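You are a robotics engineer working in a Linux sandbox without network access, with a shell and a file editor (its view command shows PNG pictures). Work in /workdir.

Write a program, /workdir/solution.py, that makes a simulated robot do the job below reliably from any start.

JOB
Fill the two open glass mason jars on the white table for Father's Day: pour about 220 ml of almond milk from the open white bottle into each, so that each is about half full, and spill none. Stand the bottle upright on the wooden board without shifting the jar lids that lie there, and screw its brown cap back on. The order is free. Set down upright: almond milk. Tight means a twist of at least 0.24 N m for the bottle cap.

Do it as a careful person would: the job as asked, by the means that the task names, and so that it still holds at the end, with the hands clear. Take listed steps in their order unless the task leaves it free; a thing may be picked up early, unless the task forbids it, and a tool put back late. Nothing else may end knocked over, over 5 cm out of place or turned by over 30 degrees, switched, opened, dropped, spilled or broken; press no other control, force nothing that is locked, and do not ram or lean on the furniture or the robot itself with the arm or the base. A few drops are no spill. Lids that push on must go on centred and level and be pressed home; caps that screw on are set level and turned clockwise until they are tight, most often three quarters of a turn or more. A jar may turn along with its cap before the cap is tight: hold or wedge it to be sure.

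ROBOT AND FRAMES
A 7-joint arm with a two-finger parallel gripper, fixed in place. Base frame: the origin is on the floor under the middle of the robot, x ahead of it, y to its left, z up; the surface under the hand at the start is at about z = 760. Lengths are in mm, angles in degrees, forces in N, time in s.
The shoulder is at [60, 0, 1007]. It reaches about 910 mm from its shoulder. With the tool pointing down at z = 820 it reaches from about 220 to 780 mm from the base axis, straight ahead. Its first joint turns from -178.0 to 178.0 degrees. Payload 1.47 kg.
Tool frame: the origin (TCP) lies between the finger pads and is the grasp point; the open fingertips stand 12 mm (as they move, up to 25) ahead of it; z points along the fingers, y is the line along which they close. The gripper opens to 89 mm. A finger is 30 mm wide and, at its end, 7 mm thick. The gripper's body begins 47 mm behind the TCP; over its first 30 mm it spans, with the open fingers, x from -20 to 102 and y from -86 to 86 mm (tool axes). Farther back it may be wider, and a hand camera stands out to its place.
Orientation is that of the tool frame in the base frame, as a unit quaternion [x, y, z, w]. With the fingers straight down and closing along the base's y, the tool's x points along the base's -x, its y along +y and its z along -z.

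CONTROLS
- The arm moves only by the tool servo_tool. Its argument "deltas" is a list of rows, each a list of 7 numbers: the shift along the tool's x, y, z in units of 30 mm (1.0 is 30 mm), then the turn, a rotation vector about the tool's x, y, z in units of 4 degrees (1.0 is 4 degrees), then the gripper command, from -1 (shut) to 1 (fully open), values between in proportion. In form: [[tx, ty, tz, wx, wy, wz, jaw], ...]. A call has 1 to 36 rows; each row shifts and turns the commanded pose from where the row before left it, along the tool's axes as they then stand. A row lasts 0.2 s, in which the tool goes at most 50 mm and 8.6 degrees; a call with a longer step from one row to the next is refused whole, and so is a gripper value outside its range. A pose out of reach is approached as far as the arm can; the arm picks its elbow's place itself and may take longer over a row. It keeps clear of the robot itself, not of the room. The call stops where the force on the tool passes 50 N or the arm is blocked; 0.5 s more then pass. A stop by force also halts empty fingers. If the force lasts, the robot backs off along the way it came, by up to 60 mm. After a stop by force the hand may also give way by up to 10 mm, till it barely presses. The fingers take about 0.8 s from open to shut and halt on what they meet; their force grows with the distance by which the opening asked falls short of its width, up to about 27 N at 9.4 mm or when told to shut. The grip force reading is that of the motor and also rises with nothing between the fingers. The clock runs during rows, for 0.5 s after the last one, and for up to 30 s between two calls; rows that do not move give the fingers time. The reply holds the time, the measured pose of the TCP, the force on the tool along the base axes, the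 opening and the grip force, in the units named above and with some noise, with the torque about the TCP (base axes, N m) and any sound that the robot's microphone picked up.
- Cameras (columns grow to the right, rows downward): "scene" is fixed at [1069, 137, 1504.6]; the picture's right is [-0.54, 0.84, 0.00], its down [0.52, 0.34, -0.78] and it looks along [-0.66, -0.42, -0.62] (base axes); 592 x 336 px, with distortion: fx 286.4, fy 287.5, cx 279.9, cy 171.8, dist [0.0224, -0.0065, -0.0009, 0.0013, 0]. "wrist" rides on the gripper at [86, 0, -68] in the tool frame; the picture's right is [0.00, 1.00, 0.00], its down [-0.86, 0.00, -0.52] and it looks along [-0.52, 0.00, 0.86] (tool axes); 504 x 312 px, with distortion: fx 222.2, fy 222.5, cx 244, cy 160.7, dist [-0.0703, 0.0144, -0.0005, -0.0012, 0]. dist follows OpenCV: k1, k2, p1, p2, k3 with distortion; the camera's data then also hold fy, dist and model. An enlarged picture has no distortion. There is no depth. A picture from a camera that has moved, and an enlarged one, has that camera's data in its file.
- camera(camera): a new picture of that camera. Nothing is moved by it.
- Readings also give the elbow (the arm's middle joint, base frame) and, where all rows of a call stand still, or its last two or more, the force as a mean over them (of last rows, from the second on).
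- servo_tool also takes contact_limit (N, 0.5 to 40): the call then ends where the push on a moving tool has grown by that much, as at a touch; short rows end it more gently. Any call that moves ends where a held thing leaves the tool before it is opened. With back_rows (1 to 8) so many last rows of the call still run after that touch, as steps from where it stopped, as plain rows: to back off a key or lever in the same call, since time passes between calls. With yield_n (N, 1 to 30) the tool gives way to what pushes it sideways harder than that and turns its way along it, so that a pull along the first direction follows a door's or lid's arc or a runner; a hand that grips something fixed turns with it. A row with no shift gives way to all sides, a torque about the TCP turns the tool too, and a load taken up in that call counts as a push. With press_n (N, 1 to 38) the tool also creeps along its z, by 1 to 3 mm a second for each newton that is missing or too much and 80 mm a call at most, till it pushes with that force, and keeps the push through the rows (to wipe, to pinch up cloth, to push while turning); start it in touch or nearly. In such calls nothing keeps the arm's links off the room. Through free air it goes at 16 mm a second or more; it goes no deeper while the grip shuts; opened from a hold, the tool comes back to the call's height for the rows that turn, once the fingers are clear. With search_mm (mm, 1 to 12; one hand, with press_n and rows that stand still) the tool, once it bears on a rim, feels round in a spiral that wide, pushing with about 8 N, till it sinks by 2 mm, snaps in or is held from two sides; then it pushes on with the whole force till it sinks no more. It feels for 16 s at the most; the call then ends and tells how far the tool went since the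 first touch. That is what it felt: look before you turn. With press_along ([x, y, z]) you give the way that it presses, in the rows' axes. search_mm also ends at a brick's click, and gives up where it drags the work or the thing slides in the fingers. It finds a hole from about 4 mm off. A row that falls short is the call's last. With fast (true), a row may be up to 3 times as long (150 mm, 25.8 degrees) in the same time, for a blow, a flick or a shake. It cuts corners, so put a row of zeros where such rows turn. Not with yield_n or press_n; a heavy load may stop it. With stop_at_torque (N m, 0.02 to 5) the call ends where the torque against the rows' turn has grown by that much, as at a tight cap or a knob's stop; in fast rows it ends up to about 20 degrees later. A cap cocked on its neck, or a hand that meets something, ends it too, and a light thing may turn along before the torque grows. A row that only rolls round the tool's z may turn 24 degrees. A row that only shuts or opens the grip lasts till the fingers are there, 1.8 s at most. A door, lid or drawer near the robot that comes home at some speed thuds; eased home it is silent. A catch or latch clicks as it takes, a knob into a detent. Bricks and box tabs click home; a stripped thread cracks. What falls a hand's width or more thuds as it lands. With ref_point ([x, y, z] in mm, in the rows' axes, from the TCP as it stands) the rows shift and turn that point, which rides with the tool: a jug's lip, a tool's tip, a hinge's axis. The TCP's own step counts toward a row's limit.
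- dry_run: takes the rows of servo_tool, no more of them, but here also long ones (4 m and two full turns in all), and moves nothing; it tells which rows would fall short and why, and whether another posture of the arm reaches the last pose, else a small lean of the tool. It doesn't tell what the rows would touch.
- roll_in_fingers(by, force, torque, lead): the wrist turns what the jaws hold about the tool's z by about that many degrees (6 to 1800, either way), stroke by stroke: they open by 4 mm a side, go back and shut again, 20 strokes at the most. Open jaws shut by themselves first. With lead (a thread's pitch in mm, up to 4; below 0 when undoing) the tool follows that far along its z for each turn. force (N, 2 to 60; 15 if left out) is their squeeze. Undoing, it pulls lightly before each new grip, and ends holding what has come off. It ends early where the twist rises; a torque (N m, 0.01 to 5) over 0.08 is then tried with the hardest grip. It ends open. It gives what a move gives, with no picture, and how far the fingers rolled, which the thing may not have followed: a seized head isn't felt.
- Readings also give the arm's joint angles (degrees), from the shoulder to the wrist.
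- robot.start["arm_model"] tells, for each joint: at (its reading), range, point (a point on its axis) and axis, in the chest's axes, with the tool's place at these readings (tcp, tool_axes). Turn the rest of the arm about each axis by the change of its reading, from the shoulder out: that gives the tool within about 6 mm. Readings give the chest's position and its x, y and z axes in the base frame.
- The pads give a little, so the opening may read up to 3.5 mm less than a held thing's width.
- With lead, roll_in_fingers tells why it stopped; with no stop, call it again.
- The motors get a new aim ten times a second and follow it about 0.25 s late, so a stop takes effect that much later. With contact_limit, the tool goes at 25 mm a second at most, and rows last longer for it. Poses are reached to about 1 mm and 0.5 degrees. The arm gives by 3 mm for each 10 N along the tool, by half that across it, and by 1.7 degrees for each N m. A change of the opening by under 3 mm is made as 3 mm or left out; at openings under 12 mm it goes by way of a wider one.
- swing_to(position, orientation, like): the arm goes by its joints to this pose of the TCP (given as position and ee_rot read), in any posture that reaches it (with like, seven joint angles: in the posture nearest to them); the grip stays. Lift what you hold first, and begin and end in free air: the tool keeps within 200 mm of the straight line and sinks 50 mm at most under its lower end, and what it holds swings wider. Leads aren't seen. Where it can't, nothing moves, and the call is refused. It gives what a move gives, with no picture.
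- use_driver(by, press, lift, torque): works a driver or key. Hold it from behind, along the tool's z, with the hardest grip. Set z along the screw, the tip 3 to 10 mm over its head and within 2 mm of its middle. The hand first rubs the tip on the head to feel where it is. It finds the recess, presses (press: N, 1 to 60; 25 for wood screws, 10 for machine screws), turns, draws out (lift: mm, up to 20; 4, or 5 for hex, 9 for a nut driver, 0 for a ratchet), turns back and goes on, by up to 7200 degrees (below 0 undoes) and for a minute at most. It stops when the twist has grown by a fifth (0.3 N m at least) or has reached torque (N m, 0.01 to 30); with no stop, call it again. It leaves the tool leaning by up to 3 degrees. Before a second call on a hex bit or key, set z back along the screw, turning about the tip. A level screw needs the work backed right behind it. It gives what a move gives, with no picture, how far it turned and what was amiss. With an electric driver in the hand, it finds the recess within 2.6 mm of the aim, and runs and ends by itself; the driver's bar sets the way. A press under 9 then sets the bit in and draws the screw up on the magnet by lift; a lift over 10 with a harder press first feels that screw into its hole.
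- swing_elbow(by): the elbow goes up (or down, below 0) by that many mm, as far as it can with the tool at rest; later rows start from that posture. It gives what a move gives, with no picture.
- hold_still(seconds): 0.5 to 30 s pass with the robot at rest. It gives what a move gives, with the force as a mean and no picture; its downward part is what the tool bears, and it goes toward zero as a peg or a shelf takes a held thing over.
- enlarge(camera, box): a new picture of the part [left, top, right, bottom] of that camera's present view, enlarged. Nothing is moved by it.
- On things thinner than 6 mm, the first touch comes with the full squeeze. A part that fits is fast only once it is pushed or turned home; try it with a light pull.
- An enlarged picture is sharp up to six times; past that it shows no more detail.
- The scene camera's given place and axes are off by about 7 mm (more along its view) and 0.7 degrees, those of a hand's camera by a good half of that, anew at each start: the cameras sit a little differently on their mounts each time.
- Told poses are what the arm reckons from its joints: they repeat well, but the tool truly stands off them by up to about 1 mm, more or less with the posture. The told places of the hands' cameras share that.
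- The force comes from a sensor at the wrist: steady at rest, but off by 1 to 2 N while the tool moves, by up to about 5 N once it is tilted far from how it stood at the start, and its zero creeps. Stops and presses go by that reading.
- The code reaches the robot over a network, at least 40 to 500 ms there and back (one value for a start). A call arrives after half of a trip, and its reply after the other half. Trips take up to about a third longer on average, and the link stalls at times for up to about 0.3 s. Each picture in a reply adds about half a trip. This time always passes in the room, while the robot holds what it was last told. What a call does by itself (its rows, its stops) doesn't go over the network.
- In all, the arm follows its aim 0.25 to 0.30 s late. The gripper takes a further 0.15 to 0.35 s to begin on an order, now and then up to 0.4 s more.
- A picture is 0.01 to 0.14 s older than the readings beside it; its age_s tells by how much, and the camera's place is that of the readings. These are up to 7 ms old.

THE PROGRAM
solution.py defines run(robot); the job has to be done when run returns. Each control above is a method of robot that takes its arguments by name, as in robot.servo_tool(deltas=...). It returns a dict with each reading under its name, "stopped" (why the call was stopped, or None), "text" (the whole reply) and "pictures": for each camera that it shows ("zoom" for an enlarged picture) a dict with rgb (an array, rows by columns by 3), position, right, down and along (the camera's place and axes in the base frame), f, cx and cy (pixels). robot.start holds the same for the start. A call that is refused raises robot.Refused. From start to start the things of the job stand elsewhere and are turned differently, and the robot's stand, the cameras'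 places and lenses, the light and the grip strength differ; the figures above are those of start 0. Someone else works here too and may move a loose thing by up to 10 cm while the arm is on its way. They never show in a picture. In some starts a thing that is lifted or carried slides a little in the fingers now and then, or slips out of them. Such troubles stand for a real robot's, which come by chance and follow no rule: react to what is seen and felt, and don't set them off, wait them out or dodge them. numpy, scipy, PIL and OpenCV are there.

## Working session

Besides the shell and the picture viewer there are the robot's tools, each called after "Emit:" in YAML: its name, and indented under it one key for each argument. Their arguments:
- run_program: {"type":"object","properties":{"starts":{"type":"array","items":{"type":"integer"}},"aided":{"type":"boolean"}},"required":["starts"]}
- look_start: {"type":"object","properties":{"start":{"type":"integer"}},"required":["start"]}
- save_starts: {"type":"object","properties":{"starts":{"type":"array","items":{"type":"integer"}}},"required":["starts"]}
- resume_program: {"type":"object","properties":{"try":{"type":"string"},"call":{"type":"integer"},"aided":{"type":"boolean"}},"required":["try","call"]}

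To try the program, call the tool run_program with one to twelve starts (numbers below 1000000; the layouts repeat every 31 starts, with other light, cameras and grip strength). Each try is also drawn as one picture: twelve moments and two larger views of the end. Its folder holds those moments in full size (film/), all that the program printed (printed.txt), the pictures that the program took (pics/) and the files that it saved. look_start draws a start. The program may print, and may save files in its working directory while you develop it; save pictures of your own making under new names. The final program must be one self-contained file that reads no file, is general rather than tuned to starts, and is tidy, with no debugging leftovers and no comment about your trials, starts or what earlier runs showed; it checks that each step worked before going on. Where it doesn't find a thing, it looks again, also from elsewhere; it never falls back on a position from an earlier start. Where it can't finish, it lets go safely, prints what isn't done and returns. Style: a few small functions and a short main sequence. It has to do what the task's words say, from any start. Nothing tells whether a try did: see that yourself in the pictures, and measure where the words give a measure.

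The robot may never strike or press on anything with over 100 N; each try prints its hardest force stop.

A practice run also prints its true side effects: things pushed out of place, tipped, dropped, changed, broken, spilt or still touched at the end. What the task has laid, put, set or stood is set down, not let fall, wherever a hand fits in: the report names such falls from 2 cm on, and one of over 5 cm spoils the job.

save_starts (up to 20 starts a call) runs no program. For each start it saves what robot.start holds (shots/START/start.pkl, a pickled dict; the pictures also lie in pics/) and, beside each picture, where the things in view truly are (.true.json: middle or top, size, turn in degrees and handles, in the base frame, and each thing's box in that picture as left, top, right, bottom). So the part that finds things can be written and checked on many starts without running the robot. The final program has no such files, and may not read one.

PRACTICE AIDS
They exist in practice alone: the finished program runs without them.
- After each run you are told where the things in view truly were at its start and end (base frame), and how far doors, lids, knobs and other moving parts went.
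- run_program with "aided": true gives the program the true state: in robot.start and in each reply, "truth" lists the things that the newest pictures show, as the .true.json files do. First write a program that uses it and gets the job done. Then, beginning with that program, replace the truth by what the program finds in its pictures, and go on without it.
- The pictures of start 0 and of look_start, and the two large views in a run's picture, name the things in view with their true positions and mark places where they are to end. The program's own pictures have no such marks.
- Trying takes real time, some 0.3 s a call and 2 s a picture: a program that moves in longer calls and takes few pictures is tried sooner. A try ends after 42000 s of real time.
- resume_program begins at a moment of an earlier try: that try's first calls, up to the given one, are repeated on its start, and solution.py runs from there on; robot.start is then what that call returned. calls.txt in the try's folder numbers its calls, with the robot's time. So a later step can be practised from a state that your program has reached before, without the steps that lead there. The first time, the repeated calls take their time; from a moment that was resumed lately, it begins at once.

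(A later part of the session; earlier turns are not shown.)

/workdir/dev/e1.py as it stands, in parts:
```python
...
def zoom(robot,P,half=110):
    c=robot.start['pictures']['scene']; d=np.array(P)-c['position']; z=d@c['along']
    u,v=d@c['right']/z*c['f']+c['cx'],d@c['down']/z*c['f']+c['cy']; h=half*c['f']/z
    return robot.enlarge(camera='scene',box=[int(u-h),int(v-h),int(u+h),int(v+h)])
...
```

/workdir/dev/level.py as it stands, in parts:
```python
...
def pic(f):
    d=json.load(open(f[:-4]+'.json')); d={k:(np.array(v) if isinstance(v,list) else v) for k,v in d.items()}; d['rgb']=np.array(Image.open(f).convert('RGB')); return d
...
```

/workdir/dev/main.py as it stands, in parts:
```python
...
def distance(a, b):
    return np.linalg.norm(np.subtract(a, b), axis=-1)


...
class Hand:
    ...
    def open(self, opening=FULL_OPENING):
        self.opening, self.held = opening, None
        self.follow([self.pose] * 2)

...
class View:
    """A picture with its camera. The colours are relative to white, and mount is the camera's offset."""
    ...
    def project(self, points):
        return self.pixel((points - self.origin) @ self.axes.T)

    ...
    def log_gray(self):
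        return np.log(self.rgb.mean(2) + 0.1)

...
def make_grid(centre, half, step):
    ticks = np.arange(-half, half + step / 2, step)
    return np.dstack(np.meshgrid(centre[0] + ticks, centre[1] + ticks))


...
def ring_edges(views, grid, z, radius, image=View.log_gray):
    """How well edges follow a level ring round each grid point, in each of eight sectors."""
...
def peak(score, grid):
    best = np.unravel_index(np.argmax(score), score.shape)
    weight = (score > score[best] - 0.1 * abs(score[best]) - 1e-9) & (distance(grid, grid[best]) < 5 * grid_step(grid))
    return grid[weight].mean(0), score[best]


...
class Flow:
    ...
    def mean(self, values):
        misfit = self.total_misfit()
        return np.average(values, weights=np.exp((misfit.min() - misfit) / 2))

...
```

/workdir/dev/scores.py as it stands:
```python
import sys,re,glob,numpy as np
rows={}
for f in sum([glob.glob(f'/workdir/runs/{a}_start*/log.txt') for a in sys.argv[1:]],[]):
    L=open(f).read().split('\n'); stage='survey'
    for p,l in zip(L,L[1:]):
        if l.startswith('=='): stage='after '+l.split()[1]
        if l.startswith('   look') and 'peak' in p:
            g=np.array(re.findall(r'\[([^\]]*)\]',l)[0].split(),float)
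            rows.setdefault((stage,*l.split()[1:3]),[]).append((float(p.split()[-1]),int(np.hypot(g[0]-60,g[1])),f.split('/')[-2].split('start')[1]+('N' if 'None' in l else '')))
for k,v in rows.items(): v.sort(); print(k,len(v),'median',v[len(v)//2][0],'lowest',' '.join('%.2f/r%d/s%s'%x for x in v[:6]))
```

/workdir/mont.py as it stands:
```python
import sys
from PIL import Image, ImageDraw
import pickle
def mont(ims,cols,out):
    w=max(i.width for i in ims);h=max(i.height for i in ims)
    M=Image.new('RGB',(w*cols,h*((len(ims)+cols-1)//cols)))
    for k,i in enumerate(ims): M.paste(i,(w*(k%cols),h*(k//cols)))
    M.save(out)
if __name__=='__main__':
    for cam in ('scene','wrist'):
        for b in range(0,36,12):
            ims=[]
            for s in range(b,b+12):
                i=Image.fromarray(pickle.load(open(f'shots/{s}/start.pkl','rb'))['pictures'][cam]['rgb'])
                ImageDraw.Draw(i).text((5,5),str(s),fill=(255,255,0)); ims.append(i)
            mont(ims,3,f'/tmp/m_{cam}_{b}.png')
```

Emit:
run_program:
  starts: [128,133,136,139,141,142,143,144,145,149,151,153]

```text
start 128: the program ran to its end; ended at 545 s after 322 calls; force stops 0; side effects: none; picture: runs/031_start128/film.png
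truly, at the start (base frame, mm): original almond milk bottle middle [493.0, -108.0, 871.0], turned 8.0 degrees; mason jar middle [589.0, 24.0, 821.0], turned 124.0 degrees; mason jar middle [448.0, 41.0, 821.0], turned 91.0 degrees; backing board top [590.0, 440.0, 793.0], turned -90.0 degrees; bottle cap middle [320.0, -200.0, 768.0], turned -90.0 degrees
truly, at the end (base frame, mm): original almond milk bottle middle [581.0, 439.0, 904.0], turned -43.0 degrees; mason jar middle [589.0, 24.0, 821.0], turned 124.0 degrees; mason jar middle [448.0, 41.0, 821.0], turned 91.0 degrees; bottle cap middle [581.0, 439.0, 1010.0], turned 79.0 degrees; screw band middle [550.0, 325.0, 801.0], turned -29.0 degrees; drilled jar lid middle [550.0, 325.0, 796.0], turned -29.0 degrees; pine backing board middle [591.0, 390.0, 776.0], turned -90.0 degrees; screw band middle [653.0, 233.0, 801.0], turned -15.0 degrees; pilot-holed jar lid middle [653.0, 233.0, 796.0], turned -15.0 degrees
truly, parts that move: drill chuck turns from 0 (shut) to 360 (open) degrees: -0 at the start, -0 to -0 on the way, -0 at the end; drill speed switch slides from 0 (shut) to 9 (open) mm: 0 at the start, 0 to 0 on the way, 0 at the end; clippers handle turns from 0 (shut) to 20 (open) degrees: 20 at the start, 20 to 20 on the way, 20 at the end; kitchen scale tare button slides from 0 (shut) to 2 (open) mm: -0 at the start, -0 to -0 on the way, -0 at the end; drill trigger slides from 0 (shut) to 7 (open) mm: -0 at the start, -0 to -0 on the way, -0 at the end
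Jar 1 holds about 219 ml.
Jar 2 holds about 224 ml.

start 133: the program ran to its end; ended at 575 s after 325 calls; force stops 0; side effects: none; picture: runs/031_start133/film.png
truly, at the start (base frame, mm): original almond milk bottle middle [57.0, -666.0, 871.0], turned -127.0 degrees; mason jar middle [306.0, -394.0, 821.0], turned -172.0 degrees; mason jar middle [496.0, -468.0, 821.0], turned 150.0 degrees; backing board top [728.0, -177.0, 793.0], turned -135.0 degrees; bottle cap middle [85.0, -438.0, 768.0], turned -135.0 degrees
truly, at the end (base frame, mm): original almond milk bottle middle [718.0, -169.0, 904.0], turned -134.0 degrees; mason jar middle [306.0, -394.0, 821.0], turned -172.0 degrees; mason jar middle [496.0, -468.0, 821.0], turned 150.0 degrees; bottle cap middle [718.0, -169.0, 1010.0], turned 18.0 degrees; screw band middle [619.0, -230.0, 801.0], turned -74.0 degrees; drilled jar lid middle [619.0, -230.0, 796.0], turned -74.0 degrees; pine backing board middle [694.0, -213.0, 776.0], turned -135.0 degrees; screw band middle [627.0, -368.0, 801.0], turned -60.0 degrees; pilot-holed jar lid middle [627.0, -368.0, 796.0], turned -60.0 degrees
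truly, parts that move: drill chuck turns from 0 (shut) to 360 (open) degrees: -0 at the start, -0 to -0 on the way, -0 at the end; clippers handle turns from 0 (shut) to 20 (open) degrees: 20 at the start, 20 to 20 on the way, 20 at the end; drill speed switch slides from 0 (shut) to 9 (open) mm: 0 at the start, 0 to 0 on the way, 0 at the end; kitchen scale tare button slides from 0 (shut) to 2 (open) mm: -0 at the start, -0 to -0 on the way, -0 at the end; drill direction switch slides from -4 (shut) to 4 (open) mm: 4 at the start, 4 to 4 on the way, 4 at the end; drill trigger slides from 0 (shut) to 7 (open) mm: -0 at the start, -0 to -0 on the way, -0 at the end
Jar 1 holds about 225 ml.
Jar 2 holds about 213 ml.

start 136: the program ran to its end; ended at 528 s after 328 calls; force stops 0; side effects: none; picture: runs/031_start136/film.png
truly, at the start (base frame, mm): original almond milk bottle middle [192.0, -619.0, 871.0], turned -168.0 degrees; mason jar middle [530.0, -440.0, 821.0], turned -144.0 degrees; mason jar middle [460.0, -362.0, 821.0], turned -133.0 degrees; backing board top [764.0, -141.0, 793.0], turned -135.0 degrees; screw band middle [654.0, -195.0, 801.0], turned -74.0 degrees; drilled jar lid middle [654.0, -195.0, 796.0], turned -74.0 degrees; screw band middle [662.0, -332.0, 801.0], turned -60.0 degrees; pilot-holed jar lid middle [662.0, -332.0, 796.0], turned -60.0 degrees
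truly, at the end (base frame, mm): original almond milk bottle middle [757.0, -135.0, 904.0], turned 148.0 degrees; mason jar middle [530.0, -440.0, 821.0], turned -144.0 degrees; mason jar middle [460.0, -362.0, 821.0], turned -133.0 degrees; bottle cap middle [757.0, -135.0, 1010.0], turned 7.0 degrees; screw band middle [654.0, -195.0, 801.0], turned -74.0 degrees; drilled jar lid middle [654.0, -195.0, 796.0], turned -74.0 degrees; pine backing board middle [729.0, -177.0, 776.0], turned -135.0 degrees; screw band middle [662.0, -332.0, 801.0], turned -60.0 degrees; pilot-holed jar lid middle [662.0, -332.0, 796.0], turned -60.0 degrees
truly, parts that move: drill chuck turns from 0 (shut) to 360 (open) degrees: -0 at the start, -0 to -0 on the way, -0 at the end; clippers handle turns from 0 (shut) to 20 (open) degrees: 20 at the start, 20 to 20 on the way, 20 at the end; drill speed switch slides from 0 (shut) to 9 (open) mm: 0 at the start, 0 to 0 on the way, 0 at the end; kitchen scale tare button slides from 0 (shut) to 2 (open) mm: -0 at the start, -0 to -0 on the way, -0 at the end; drill direction switch slides from -4 (shut) to 4 (open) mm: 4 at the start, 4 to 4 on the way, 4 at the end; drill trigger slides from 0 (shut) to 7 (open) mm: -0 at the start, -0 to -0 on the way, -0 at the end
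Jar 1 holds about 210 ml.
Jar 2 holds about 217 ml.

start 139: the program ran to its end; ended at 619 s after 321 calls; force stops 0; side effects: none; picture: runs/031_start139/film.png
truly, at the start (base frame, mm): original almond milk bottle middle [111.0, -623.0, 871.0], turned 26.0 degrees; mason jar middle [231.0, -515.0, 821.0], turned 163.0 degrees; mason jar middle [335.0, -366.0, 821.0], turned 21.0 degrees; backing board top [728.0, -177.0, 793.0], turned -135.0 degrees; bottle cap middle [85.0, -438.0, 768.0], turned -135.0 degrees
truly, at the end (base frame, mm): original almond milk bottle middle [718.0, -164.0, 904.0], turned 23.0 degrees; mason jar middle [231.0, -515.0, 821.0], turned 163.0 degrees; mason jar middle [335.0, -366.0, 821.0], turned 21.0 degrees; bottle cap middle [718.0, -164.0, 1010.0], turned -124.0 degrees; screw band middle [619.0, -230.0, 801.0], turned -74.0 degrees; drilled jar lid middle [619.0, -230.0, 796.0], turned -74.0 degrees; pine backing board middle [694.0, -213.0, 776.0], turned -135.0 degrees; screw band middle [627.0, -368.0, 801.0], turned -60.0 degrees; pilot-holed jar lid middle [627.0, -368.0, 796.0], turned -60.0 degrees
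truly, parts that move: drill chuck turns from 0 (shut) to 360 (open) degrees: -0 at the start, -0 to -0 on the way, -0 at the end; clippers handle turns from 0 (shut) to 20 (open) degrees: 20 at the start, 20 to 20 on the way, 20 at the end; kitchen scale tare button slides from 0 (shut) to 2 (open) mm: -0 at the start, -0 to -0 on the way, -0 at the end; drill trigger slides from 0 (shut) to 7 (open) mm: -0 at the start, -0 to -0 on the way, -0 at the end
Jar 1 holds about 219 ml.
Jar 2 holds about 218 ml.

start 141: the program ran to its end; ended at 553 s after 368 calls; force stops 0; side effects: none; picture: runs/031_start141/film.png
truly, at the start (base frame, mm): original almond milk bottle middle [56.0, -699.0, 871.0], turned 145.0 degrees; mason jar middle [209.0, -630.0, 821.0], turned 79.0 degrees; mason jar middle [310.0, -467.0, 821.0], turned -126.0 degrees; backing board top [693.0, -212.0, 793.0], turned -135.0 degrees
truly, at the end (base frame, mm): original almond milk bottle middle [682.0, -204.0, 904.0], turned 139.0 degrees; mason jar middle [209.0, -630.0, 821.0], turned 79.0 degrees; mason jar middle [310.0, -467.0, 821.0], turned -126.0 degrees; bottle cap middle [682.0, -204.0, 1010.0], turned 26.0 degrees; screw band middle [583.0, -265.0, 801.0], turned -74.0 degrees; drilled jar lid middle [583.0, -265.0, 796.0], turned -74.0 degrees; pine backing board middle [658.0, -248.0, 776.0], turned -135.0 degrees; screw band middle [592.0, -403.0, 801.0], turned -60.0 degrees; pilot-holed jar lid middle [592.0, -403.0, 796.0], turned -60.0 degrees
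truly, parts that move: drill chuck turns from 0 (shut) to 360 (open) degrees: -0 at the start, -0 to -0 on the way, -0 at the end; clippers handle turns from 0 (shut) to 20 (open) degrees: 20 at the start, 20 to 20 on the way, 20 at the end; kitchen scale tare button slides from 0 (shut) to 2 (open) mm: -0 at the start, -0 to -0 on the way, -0 at the end
Jar 1 holds about 224 ml.
Jar 2 holds about 224 ml.

start 142: the program ran to its end; ended at 575 s after 360 calls; force stops 0; side effects: none; picture: runs/031_start142/film.png
truly, at the start (base frame, mm): original almond milk bottle middle [47.0, -706.0, 871.0], turned -134.0 degrees; mason jar middle [244.0, -569.0, 821.0], turned 72.0 degrees; mason jar middle [281.0, -450.0, 821.0], turned -38.0 degrees; backing board top [693.0, -212.0, 793.0], turned -135.0 degrees; screw band middle [583.0, -265.0, 801.0], turned -74.0 degrees; drilled jar lid middle [583.0, -265.0, 796.0], turned -74.0 degrees; screw band middle [592.0, -403.0, 801.0], turned -60.0 degrees; pilot-holed jar lid middle [592.0, -403.0, 796.0], turned -60.0 degrees
truly, at the end (base frame, mm): original almond milk bottle middle [677.0, -203.0, 904.0], turned -130.0 degrees; mason jar middle [244.0, -569.0, 821.0], turned 72.0 degrees; mason jar middle [281.0, -450.0, 821.0], turned -38.0 degrees; bottle cap middle [677.0, -203.0, 1010.0], turned 30.0 degrees; screw band middle [583.0, -265.0, 801.0], turned -74.0 degrees; drilled jar lid middle [583.0, -265.0, 796.0], turned -74.0 degrees; pine backing board middle [658.0, -248.0, 776.0], turned -135.0 degrees; screw band middle [592.0, -403.0, 801.0], turned -60.0 degrees; pilot-holed jar lid middle [592.0, -403.0, 796.0], turned -60.0 degrees
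truly, parts that move: drill chuck turns from 0 (shut) to 360 (open) degrees: -0 at the start, -0 to -0 on the way, -0 at the end; clippers handle turns from 0 (shut) to 20 (open) degrees: 20 at the start, 20 to 20 on the way, 20 at the end; kitchen scale tare button slides from 0 (shut) to 2 (open) mm: -0 at the start, -0 to -0 on the way, -0 at the end; drill trigger slides from 0 (shut) to 7 (open) mm: -0 at the start, -0 to -0 on the way, -0 at the end; drill speed switch slides from 0 (shut) to 9 (open) mm: 0 at the start, 0 to 0 on the way, 0 at the end
Jar 1 holds about 205 ml.
Jar 2 holds about 225 ml.

start 143: the program ran to its end; ended at 613 s after 330 calls; force stops 0; side effects: none; picture: runs/031_start143/film.png
truly, at the start (base frame, mm): original almond milk bottle middle [89.0, -723.0, 871.0], turned -125.0 degrees; mason jar middle [189.0, -629.0, 821.0], turned 99.0 degrees; mason jar middle [373.0, -440.0, 821.0], turned 44.0 degrees; backing board top [764.0, -212.0, 793.0], turned -135.0 degrees; bottle cap middle [120.0, -474.0, 768.0], turned -135.0 degrees
truly, at the end (base frame, mm): original almond milk bottle middle [748.0, -201.0, 904.0], turned -136.0 degrees; mason jar middle [189.0, -629.0, 821.0], turned 99.0 degrees; mason jar middle [373.0, -440.0, 821.0], turned 44.0 degrees; bottle cap middle [748.0, -201.0, 1010.0], turned -158.0 degrees; screw band middle [654.0, -265.0, 801.0], turned -74.0 degrees; drilled jar lid middle [654.0, -265.0, 796.0], turned -74.0 degrees; pine backing board middle [729.0, -248.0, 776.0], turned -135.0 degrees; screw band middle [662.0, -403.0, 801.0], turned -60.0 degrees
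truly, parts that move: drill chuck turns from 0 (shut) to 360 (open) degrees: -0 at the start, -0 to -0 on the way, -0 at the end; clippers handle turns from 0 (shut) to 20 (open) degrees: 20 at the start, 20 to 20 on the way, 20 at the end; kitchen scale tare button slides from 0 (shut) to 2 (open) mm: -0 at the start, -0 to -0 on the way, -0 at the end
Jar 1 holds about 218 ml.
Jar 2 holds about 231 ml.

start 144: the program ran to its end; ended at 537 s after 379 calls; force stops 0; side effects: none; picture: runs/031_start144/film.png
truly, at the start (base frame, mm): original almond milk bottle middle [58.0, -730.0, 871.0], turned -167.0 degrees; mason jar middle [257.0, -430.0, 821.0], turned -36.0 degrees; mason jar middle [382.0, -349.0, 821.0], turned -101.0 degrees; backing board top [728.0, -177.0, 793.0], turned -135.0 degrees; bottle cap middle [85.0, -438.0, 768.0], turned -135.0 degrees
truly, at the end (base frame, mm): original almond milk bottle middle [717.0, -168.0, 904.0], turned -150.0 degrees; mason jar middle [257.0, -430.0, 821.0], turned -36.0 degrees; mason jar middle [382.0, -349.0, 821.0], turned -101.0 degrees; bottle cap middle [717.0, -168.0, 1010.0], turned 166.0 degrees; screw band middle [619.0, -230.0, 801.0], turned -74.0 degrees; drilled jar lid middle [619.0, -230.0, 796.0], turned -74.0 degrees; pine backing board middle [694.0, -213.0, 776.0], turned -135.0 degrees
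truly, parts that move: drill chuck turns from 0 (shut) to 360 (open) degrees: -0 at the start, -0 to -0 on the way, -0 at the end; clippers handle turns from 0 (shut) to 20 (open) degrees: 20 at the start, 20 to 20 on the way, 20 at the end; kitchen scale tare button slides from 0 (shut) to 2 (open) mm: -0 at the start, -0 to -0 on the way, -0 at the end; drill trigger slides from 0 (shut) to 7 (open) mm: -0 at the start, -0 to -0 on the way, -0 at the end
Jar 1 holds about 221 ml.
Jar 2 holds about 212 ml.

start 145: the program ran to its end; ended at 500 s after 330 calls; force stops 0; side effects: none; picture: runs/031_start145/film.png
truly, at the start (base frame, mm): original almond milk bottle middle [107.0, -675.0, 871.0], turned 120.0 degrees; mason jar middle [268.0, -514.0, 821.0], turned -124.0 degrees; mason jar middle [409.0, -314.0, 821.0], turned -124.0 degrees; backing board top [764.0, -141.0, 793.0], turned -135.0 degrees; bottle cap middle [120.0, -403.0, 768.0], turned -135.0 degrees
truly, at the end (base frame, mm): original almond milk bottle middle [756.0, -133.0, 904.0], turned 136.0 degrees; mason jar middle [268.0, -514.0, 821.0], turned -124.0 degrees; mason jar middle [409.0, -314.0, 821.0], turned -124.0 degrees; backing board top [764.0, -141.0, 793.0], turned -135.0 degrees; bottle cap middle [756.0, -133.0, 1010.0], turned 179.0 degrees; screw band middle [654.0, -195.0, 801.0], turned -74.0 degrees; drilled jar lid middle [654.0, -195.0, 796.0], turned -74.0 degrees; pine backing board middle [729.0, -177.0, 776.0], turned -135.0 degrees; screw band middle [662.0, -332.0, 801.0], turned -60.0 degrees; pilot-holed jar lid middle [662.0, -332.0, 796.0], turned -60.0 degrees
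truly, parts that move: drill chuck turns from 0 (shut) to 360 (open) degrees: -0 at the start, -0 to -0 on the way, -0 at the end; clippers handle turns from 0 (shut) to 20 (open) degrees: 20 at the start, 20 to 20 on the way, 20 at the end; kitchen scale tare button slides from 0 (shut) to 2 (open) mm: -0 at the start, -0 to -0 on the way, -0 at the end
Jar 1 holds about 203 ml.
Jar 2 holds about 204 ml.

start 149: the program ran to its end; ended at 495 s after 333 calls; force stops 0; side effects: none; picture: runs/031_start149/film.png
truly, at the start (base frame, mm): original almond milk bottle middle [477.0, -559.0, 871.0], turned 103.0 degrees; mason jar middle [480.0, -256.0, 821.0], turned -179.0 degrees; mason jar middle [500.0, -102.0, 821.0], turned 157.0 degrees; backing board top [590.0, 340.0, 793.0], turned -90.0 degrees; screw band middle [550.0, 225.0, 801.0], turned -29.0 degrees; drilled jar lid middle [550.0, 225.0, 796.0], turned -29.0 degrees; screw band middle [653.0, 133.0, 801.0], turned -15.0 degrees; pilot-holed jar lid middle [653.0, 133.0, 796.0], turned -15.0 degrees
truly, at the end (base frame, mm): original almond milk bottle middle [572.0, 337.0, 904.0], turned 137.0 degrees; mason jar middle [480.0, -256.0, 821.0], turned -179.0 degrees; mason jar middle [500.0, -102.0, 821.0], turned 157.0 degrees; bottle cap middle [572.0, 337.0, 1010.0], turned -58.0 degrees; screw band middle [550.0, 225.0, 801.0], turned -29.0 degrees; drilled jar lid middle [550.0, 225.0, 796.0], turned -29.0 degrees; pine backing board middle [591.0, 290.0, 776.0], turned -90.0 degrees; screw band middle [653.0, 133.0, 801.0], turned -15.0 degrees; pilot-holed jar lid middle [653.0, 133.0, 796.0], turned -15.0 degrees
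truly, parts that move: drill chuck turns from 0 (shut) to 360 (open) degrees: -0 at the start, -0 to -0 on the way, -0 at the end; drill speed switch slides from 0 (shut) to 9 (open) mm: 0 at the start, 0 to 0 on the way, 0 at the end; clippers handle turns from 0 (shut) to 20 (open) degrees: 20 at the start, 20 to 20 on the way, 20 at the end; drill trigger slides from 0 (shut) to 7 (open) mm: -0 at the start, -0 to -0 on the way, -0 at the end; kitchen scale tare button slides from 0 (shut) to 2 (open) mm: -0 at the start, -0 to -0 on the way, -0 at the end
Jar 1 holds about 221 ml.
Jar 2 holds about 219 ml.

start 151: the program ran to its end; ended at 553 s after 328 calls; force stops 0; side effects: none; picture: runs/031_start151/film.png
truly, at the start (base frame, mm): original almond milk bottle middle [481.0, -446.0, 871.0], turned 75.0 degrees; mason jar middle [531.0, -96.0, 821.0], turned 168.0 degrees; mason jar middle [432.0, -207.0, 821.0], turned -67.0 degrees; backing board top [590.0, 390.0, 793.0], turned -90.0 degrees; bottle cap middle [320.0, -250.0, 768.0], turned -90.0 degrees
truly, at the end (base frame, mm): original almond milk bottle middle [576.0, 391.0, 904.0], turned 86.0 degrees; mason jar middle [531.0, -96.0, 821.0], turned 168.0 degrees; mason jar middle [432.0, -207.0, 821.0], turned -67.0 degrees; bottle cap middle [576.0, 391.0, 1010.0], turned -123.0 degrees; screw band middle [550.0, 275.0, 801.0], turned -29.0 degrees; drilled jar lid middle [550.0, 275.0, 796.0], turned -29.0 degrees; pine backing board middle [591.0, 340.0, 776.0], turned -90.0 degrees; screw band middle [653.0, 183.0, 801.0], turned -15.0 degrees; pilot-holed jar lid middle [653.0, 183.0, 796.0], turned -15.0 degrees
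truly, parts that move: drill chuck turns from 0 (shut) to 360 (open) degrees: -0 at the start, -0 to -0 on the way, -0 at the end; drill speed switch slides from 0 (shut) to 9 (open) mm: 0 at the start, 0 to 0 on the way, 0 at the end; clippers handle turns from 0 (shut) to 20 (open) degrees: 20 at the start, 20 to 20 on the way, 20 at the end; kitchen scale tare button slides from 0 (shut) to 2 (open) mm: -0 at the start, -0 to -0 on the way, -0 at the end; drill trigger slides from 0 (shut) to 7 (open) mm: -0 at the start, -0 to -0 on the way, -0 at the end
Jar 1 holds about 222 ml.
Jar 2 holds about 228 ml.

start 153: the program ran to its end; ended at 523 s after 322 calls; force stops 0; side effects: none; picture: runs/031_start153/film.png
truly, at the start (base frame, mm): original almond milk bottle middle [105.0, -689.0, 871.0], turned -180.0 degrees; mason jar middle [274.0, -514.0, 821.0], turned -4.0 degrees; mason jar middle [366.0, -443.0, 821.0], turned -147.0 degrees; backing board top [693.0, -212.0, 793.0], turned -135.0 degrees; bottle cap middle [50.0, -474.0, 768.0], turned -135.0 degrees
truly, at the end (base frame, mm): original almond milk bottle middle [682.0, -206.0, 904.0], turned -156.0 degrees; mason jar middle [274.0, -514.0, 821.0], turned -4.0 degrees; mason jar middle [366.0, -443.0, 821.0], turned -147.0 degrees; bottle cap middle [682.0, -206.0, 1010.0], turned 53.0 degrees; screw band middle [583.0, -265.0, 801.0], turned -74.0 degrees; drilled jar lid middle [583.0, -265.0, 796.0], turned -74.0 degrees; pine backing board middle [658.0, -248.0, 776.0], turned -135.0 degrees; screw band middle [592.0, -403.0, 801.0], turned -60.0 degrees; pilot-holed jar lid middle [592.0, -403.0, 796.0], turned -60.0 degrees
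truly, parts that move: drill chuck turns from 0 (shut) to 360 (open) degrees: -0 at the start, -0 to -0 on the way, -0 at the end; clippers handle turns from 0 (shut) to 20 (open) degrees: 20 at the start, 20 to 20 on the way, 20 at the end; kitchen scale tare button slides from 0 (shut) to 2 (open) mm: -0 at the start, -0 to -0 on the way, -0 at the end; drill speed switch slides from 0 (shut) to 9 (open) mm: 0 at the start, 0 to 0 on the way, 0 at the end; drill trigger slides from 0 (shut) to 7 (open) mm: -0 at the start, -0 to -0 on the way, -0 at the end
Jar 1 holds about 211 ml.
Jar 2 holds about 226 ml.
```

```bash
cd /workdir; for d in runs/031_*; do echo -n "${d#runs/031_start}: "; grep -e '   weigh' $d/log.txt | awk '{printf "%s ", $3}'; grep FLOW $d/log.txt | awk '{printf "| v %s p %s m %s ", $5,$11,$13}'; echo -n " | "; grep 'roll (40' $d/log.txt | sed "s/.*stop_at_torque': \([0-9.]*\).*/\1/" | tr '\n' ' '; grep 'torque grew' $d/log.txt | sed 's/.*\(row [0-9]*\).*/\1/' | tr '\n' ' '; grep -c -e SHORT -e "'heard" $d/log.txt; done; grep -h "'heard" runs/031_*/log.txt | cut -c1-200; python3 dev/scores.py 031; python3 dev/level.py 031_start128 031_start133 031_start136 031_start145
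```

```text
128: -1.138 5.395 5.169 2.931 3.674 1.365 -0.445 1.562 | v 627 p 217 m 2.5 | v 398 p 219 m 1.9  | 0.34 row 8 1
133: 2.765 9.598 7.136 4.799 6.591 4.48 -2.762 -0.48 | v 619 p 218 m 6.4 | v 390 p 218 m 2.0  | 0.34 row 6 1
136: 0.458 7.052 6.904 4.868 4.955 2.765 0.3 2.43 | v 614 p 219 m 4.2 | v 394 p 218 m 2.0  | 0.34 row 6 1
139: -0.162 6.455 6.409 4.174 4.178 1.969 0.272 2.478 | v 617 p 217 m 1.0 | v 386 p 216 m 1.7  | 0.34 row 6 2
141: 0.1 6.68 6.636 4.345 -0.055 4.31 4.245 1.95 0.078 2.088 | v 600 p 221 m 2.5 | v 390 p 222 m 2.0  | 0.34 row 8 2
142: 0.362 7.09 6.778 4.841 -0.055 4.21 4.416 2.085 -0.49 1.727 | v 615 p 218 m 5.6 | v 390 p 219 m 1.4  | 0.34 row 6 1
143: 0.162 6.555 6.797 4.566 4.348 1.919 0.118 1.725 | v 606 p 215 m 1.9 | v 363 p 222 m 4.3  | 0.34 row 5 1
144: 0.52 6.98 6.898 5.059 4.706 4.538 4.479 2.391 0.342 2.5 | v 620 p 220 m 5.8 | v 414 p 22 m 0.0 | v 377 p 218 m 14.5  | 0.34 row 7 1
145: -4.13 2.418 0.929 -0.982 -0.965 -2.854 -2.617 -0.315 | v 619 p 217 m 5.2 | v 402 p 220 m 10.6  | 0.34 row 6 1
149: 2.54 9.082 7.564 5.3 5.718 3.52 0.205 2.35 | v 624 p 219 m 2.0 | v 390 p 221 m 2.2  | 0.34 row 6 1
151: -0.653 5.812 6.198 3.941 4.026 1.661 -0.128 1.582 | v 608 p 220 m 5.5 | v 367 p 221 m 7.6  | 0.34 row 8 1
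153: 0.123 6.618 6.708 4.619 4.59 2.239 0.143 2.25 | v 620 p 215 m 1.2 | v 391 p 220 m 5.4  | 0.34 row 6 1
('survey', 'jar', '882.0') 24 median 0.51 lowest 0.36/r644/s141 0.39/r484/s149 0.42/r526/s141 0.44/r446/s149 0.44/r638/s136 0.45/r462/s133
('survey', 'cap', '777.0') 12 median 0.9 lowest 0.80/r406/s136 0.83/r330/s128 0.85/r474/s141 0.87/r390/s149 0.88/r439/s133 0.89/r470/s142
('survey', 'bottle', '982.0') 14 median 0.63 lowest 0.00/r387/s143N 0.24/r356/s143N 0.51/r689/s149 0.55/r628/s136 0.59/r699/s142 0.60/r445/s128
('after look_round', 'bottle', '982.0') 24 median 0.64 lowest 0.47/r632/s136 0.49/r664/s133 0.50/r664/s133 0.53/r630/s136 0.55/r444/s128 0.59/r727/s144
('after take_bottle', 'jar', '882.0') 15 median 0.35 lowest 0.26/r471/s144 0.27/r535/s136 0.30/r388/s128 0.32/r462/s133 0.34/r465/s145 0.34/r471/s144
('after fill_jar', 'jar', '882.0') 10 median 0.4 lowest 0.28/r472/s144 0.29/r527/s128 0.32/r636/s133 0.36/r486/s149 0.38/r550/s145 0.40/r556/s153
('after set_bottle', 'cap', '777.0') 24 median 0.87 lowest 0.71/r405/s136 0.74/r327/s128 0.74/r400/s149 0.76/r472/s141 0.78/r406/s145 0.80/r359/s151
('after take_cap', 'bottle', '982.0') 24 median 0.56 lowest 0.44/r460/s128 0.47/r460/s136 0.49/r460/s128 0.49/r460/s136 0.53/r459/s149 0.53/r460/s141
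('after run_cap_down', 'bottle', '986.0') 24 median 0.77 lowest 0.62/r459/s136 0.68/r459/s141 0.70/r460/s144 0.72/r459/s136 0.72/r460/s133 0.74/r457/s128
('after tighten_cap', 'bottle', '986.0') 24 median 0.62 lowest 0.38/r458/s136 0.44/r458/s128 0.46/r459/s133 0.47/r458/s128 0.49/r458/s141 0.50/r458/s149
('after set_bottle', 'bottle', '1019.0') 12 median 0.79 lowest 0.63/r707/s136 0.68/r678/s133 0.70/r680/s128 0.73/r654/s153 0.74/r654/s141 0.77/r677/s144
('after set_bottle', 'bottle', '982.0') 4 median 0.75 lowest 0.50/r457/s141 0.61/r457/s142 0.75/r460/s141 0.78/r460/s142
```

View /tmp/a.png

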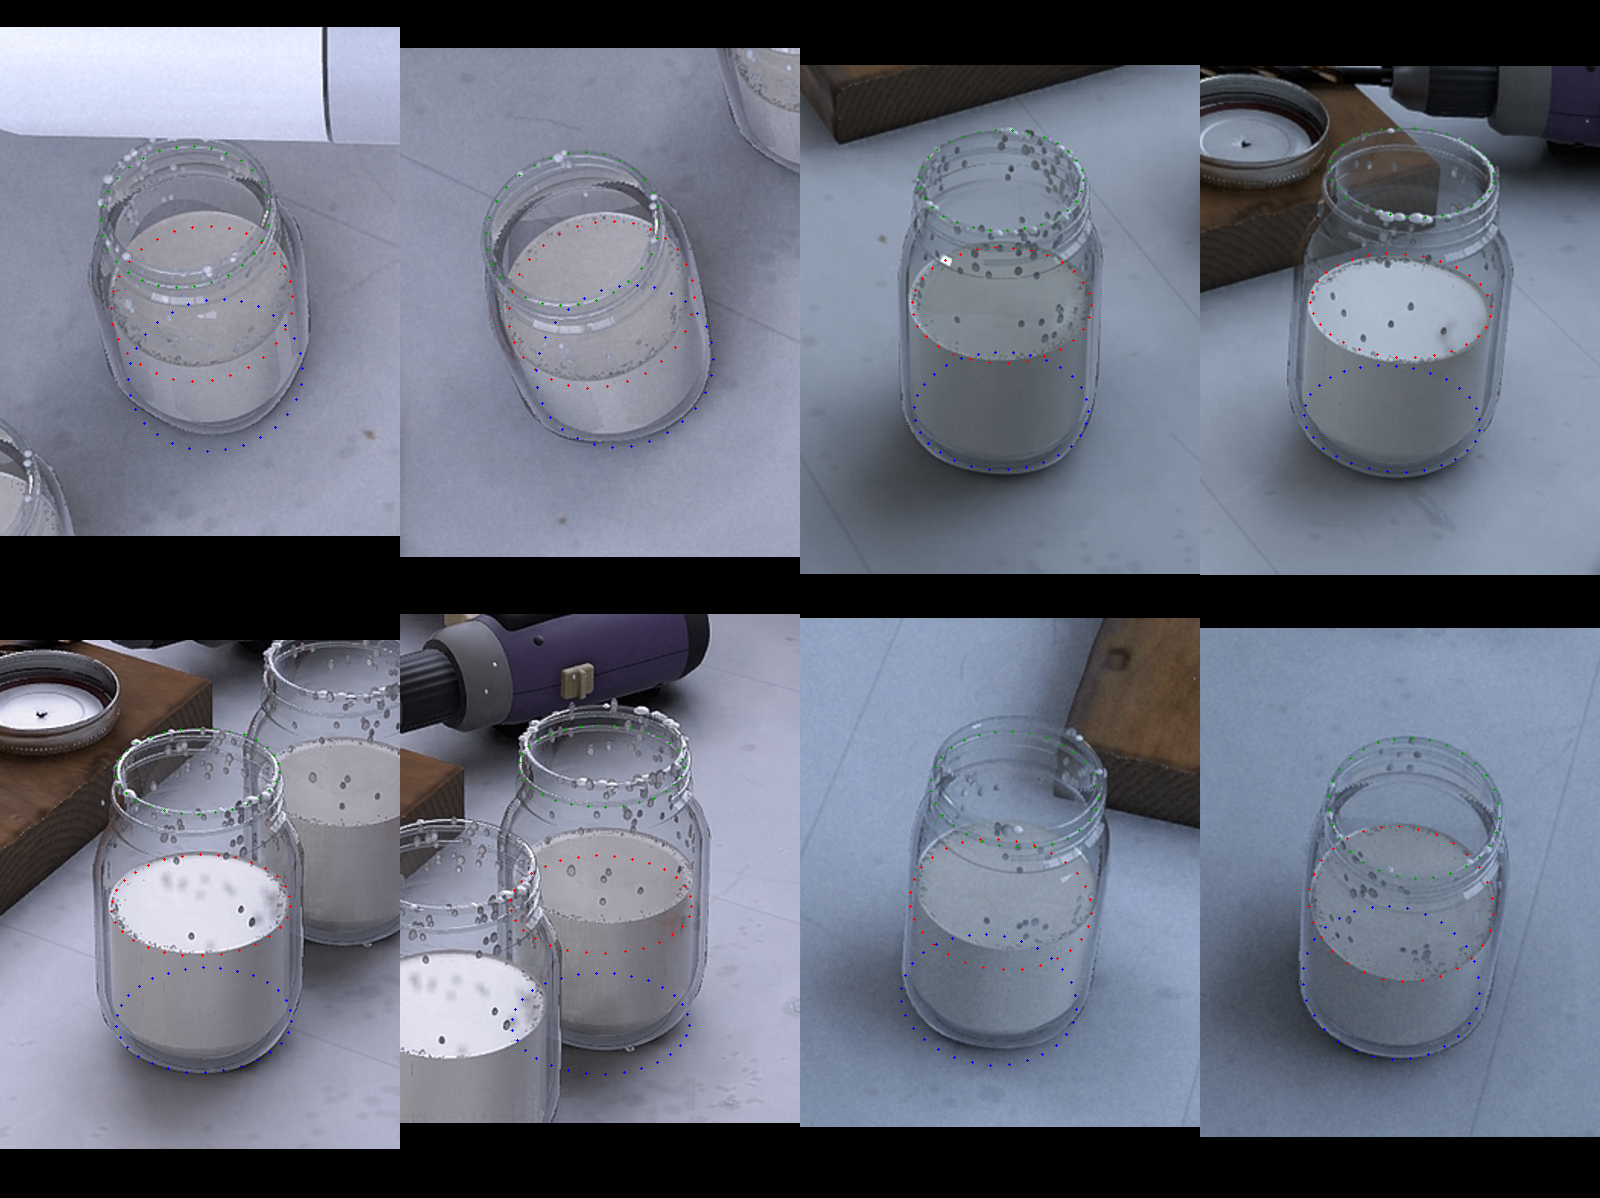

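```bash
cd /workdir && cat > dev/level2.py <<'E'
"""milk level: fit the surface ring, then the height of the rim over it"""
from level import *
def measure(p,jar):
    v=View(p,220.); g=make_grid(jar,90,0.5)
    sc=ring_edges([v],g,820.,35.0); sc=np.sort(sc,0)[1:7].mean(0)
    c,s=peak(np.where(distance(g,jar)<40,sc,-1),g)
    gray=cv2.GaussianBlur(v.log_gray(),(0,0),1.0)
    b=np.arctan2(*(c-v.origin[:2])[::-1]); a=b+np.radians(np.arange(-60,61,2))
    def prof(z,R,a):
        u,w=v.project(np.c_[c[0]+R*np.cos(a),c[1]+R*np.sin(a),0*a+z]); return ndimage.map_coordinates(gray,[w,u],order=1)
    return v,c,s
ims=[]
for r in sys.argv[1:]:
    log=open(f'/workdir/runs/{r}/log.txt').read()
    jars=np.array(re.findall(r'jars \[([^\]]*)\]',log)[-1].split(),float).reshape(2,2)
    for f,jar in zip(sorted(glob.glob(f'/workdir/runs/{r}/pics/*zoom.png'))[-2:],jars):
        p=pic(f); v,c,s=measure(p,jar)
        # unroll: front wall of the milk against height
        b=np.arctan2(*(v.origin[:2]-c)[::-1]); A,Z=np.meshgrid(b+np.radians(np.linspace(-35,35,120)),np.arange(835,750,-0.2))
        u,w=v.project(np.dstack([c[0]+35*np.cos(A),c[1]+35*np.sin(A),Z])); im=cv2.remap(p['rgb'],u,w,cv2.INTER_CUBIC).astype(float)
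        lo,hi=np.percentile(im,[1,99]); im=Image.fromarray(np.clip((im-lo)/(hi-lo)*255,0,255).astype(np.uint8)); d=ImageDraw.Draw(im)
        for z in (820,770,765,760): d.line([0,(835-z)*5,14,(835-z)*5],fill=(255,0,0))
        d.text((3,3),r[9:],fill=(255,0,0)); ims.append(im)
mont(ims,12,'/tmp/a.png')
E
python3 dev/level2.py $(cd runs; ls -d 031_*)
```

```text
(no output)
```

View /tmp/a.png

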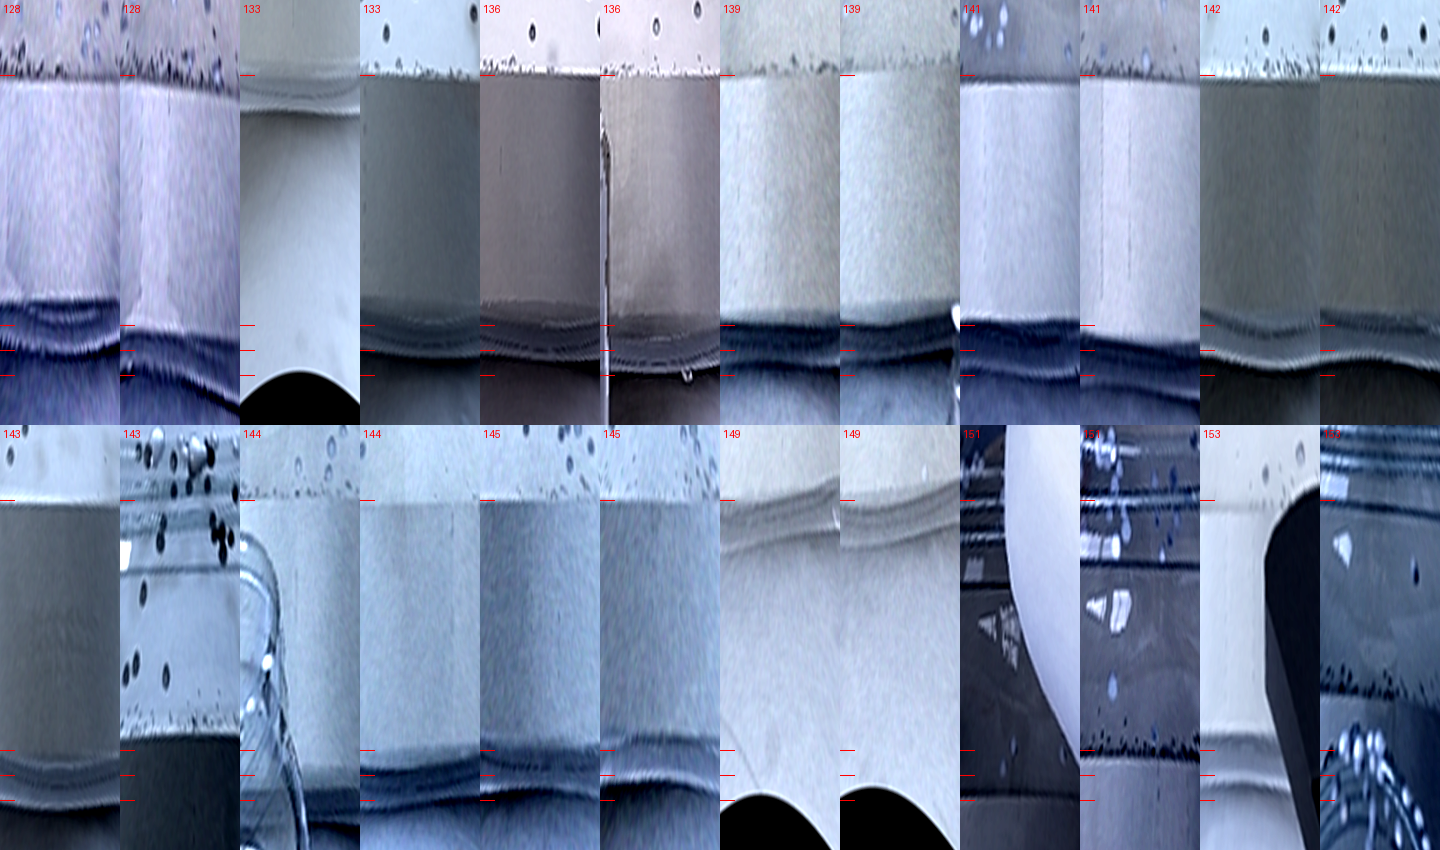

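```bash
cd /workdir && time python3 dev/f1.py 025 031; python3 dev/level.py 031_start143 031_start149 031_start151 031_start153
```

```text
scale 1 [5.49 0.32] 345.5981996326288 677
025_start11 v0 633 dv -17 | model 213 weighed 193 | model 219 weighed 228
025_start13 v0 619 dv 8 | model 213 weighed 212 | model 216 weighed 221
025_start14 v0 641 dv 24 | model 211 weighed 223 | model 227 weighed 246
025_start16 v0 622 dv 12 | model 216 weighed 222 | model 227 weighed 218
025_start22 v0 623 dv 11 | model 214 weighed 212 | model 220 weighed 216
025_start28 v0 619 dv 5 | model 215 weighed 218 | model 232 weighed 226
025_start30 v0 635 dv -11 | model 223 weighed 217 | model 234 weighed 241
025_start5 v0 621 dv 16 | model 217 weighed 225 | model 223 weighed 234
025_start7 v0 628 dv 6 | model 215 weighed 220 | model 217 weighed 213
025_start8 v0 634 dv -1 | model 222 weighed 229 | model 219 weighed 227
025_start9 v0 633 dv -29 | model 226 weighed 217 | model 212 weighed 213
031_start128 v0 630 dv 15 | model 213 weighed 222 | model 225 weighed 229
031_start133 v0 625 dv -20 | model 230 weighed 231 | model 208 weighed 209
031_start136 v0 614 dv -8 | model 215 weighed 202 | model 210 weighed 217
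031_start139 v0 622 dv -2 | model 219 weighed 221 | model 222 weighed 219
031_start141 v0 607 dv -13 | model 227 weighed 227 | model 200 weighed 227
031_start142 v0 612 dv -23 | model 216 weighed 192 | model 209 weighed 231
031_start143 v0 609 dv 8 | model 214 weighed 221 | model 244 weighed 240
031_start145 v0 612 dv -5 | model 208 weighed 189 | model 208 weighed 187
031_start149 v0 630 dv 13 | model 215 weighed 224 | model 232 weighed 218
031_start151 v0 612 dv 3 | model 220 weighed 223 | model 234 weighed 234
031_start153 v0 621 dv 9 | model 208 weighed 207 | model 229 weighed 233
[5.8  0.99 0.33] 344.16973470218085
real	0m5.066s
user	0m6.568s
sys	0m0.052s
```

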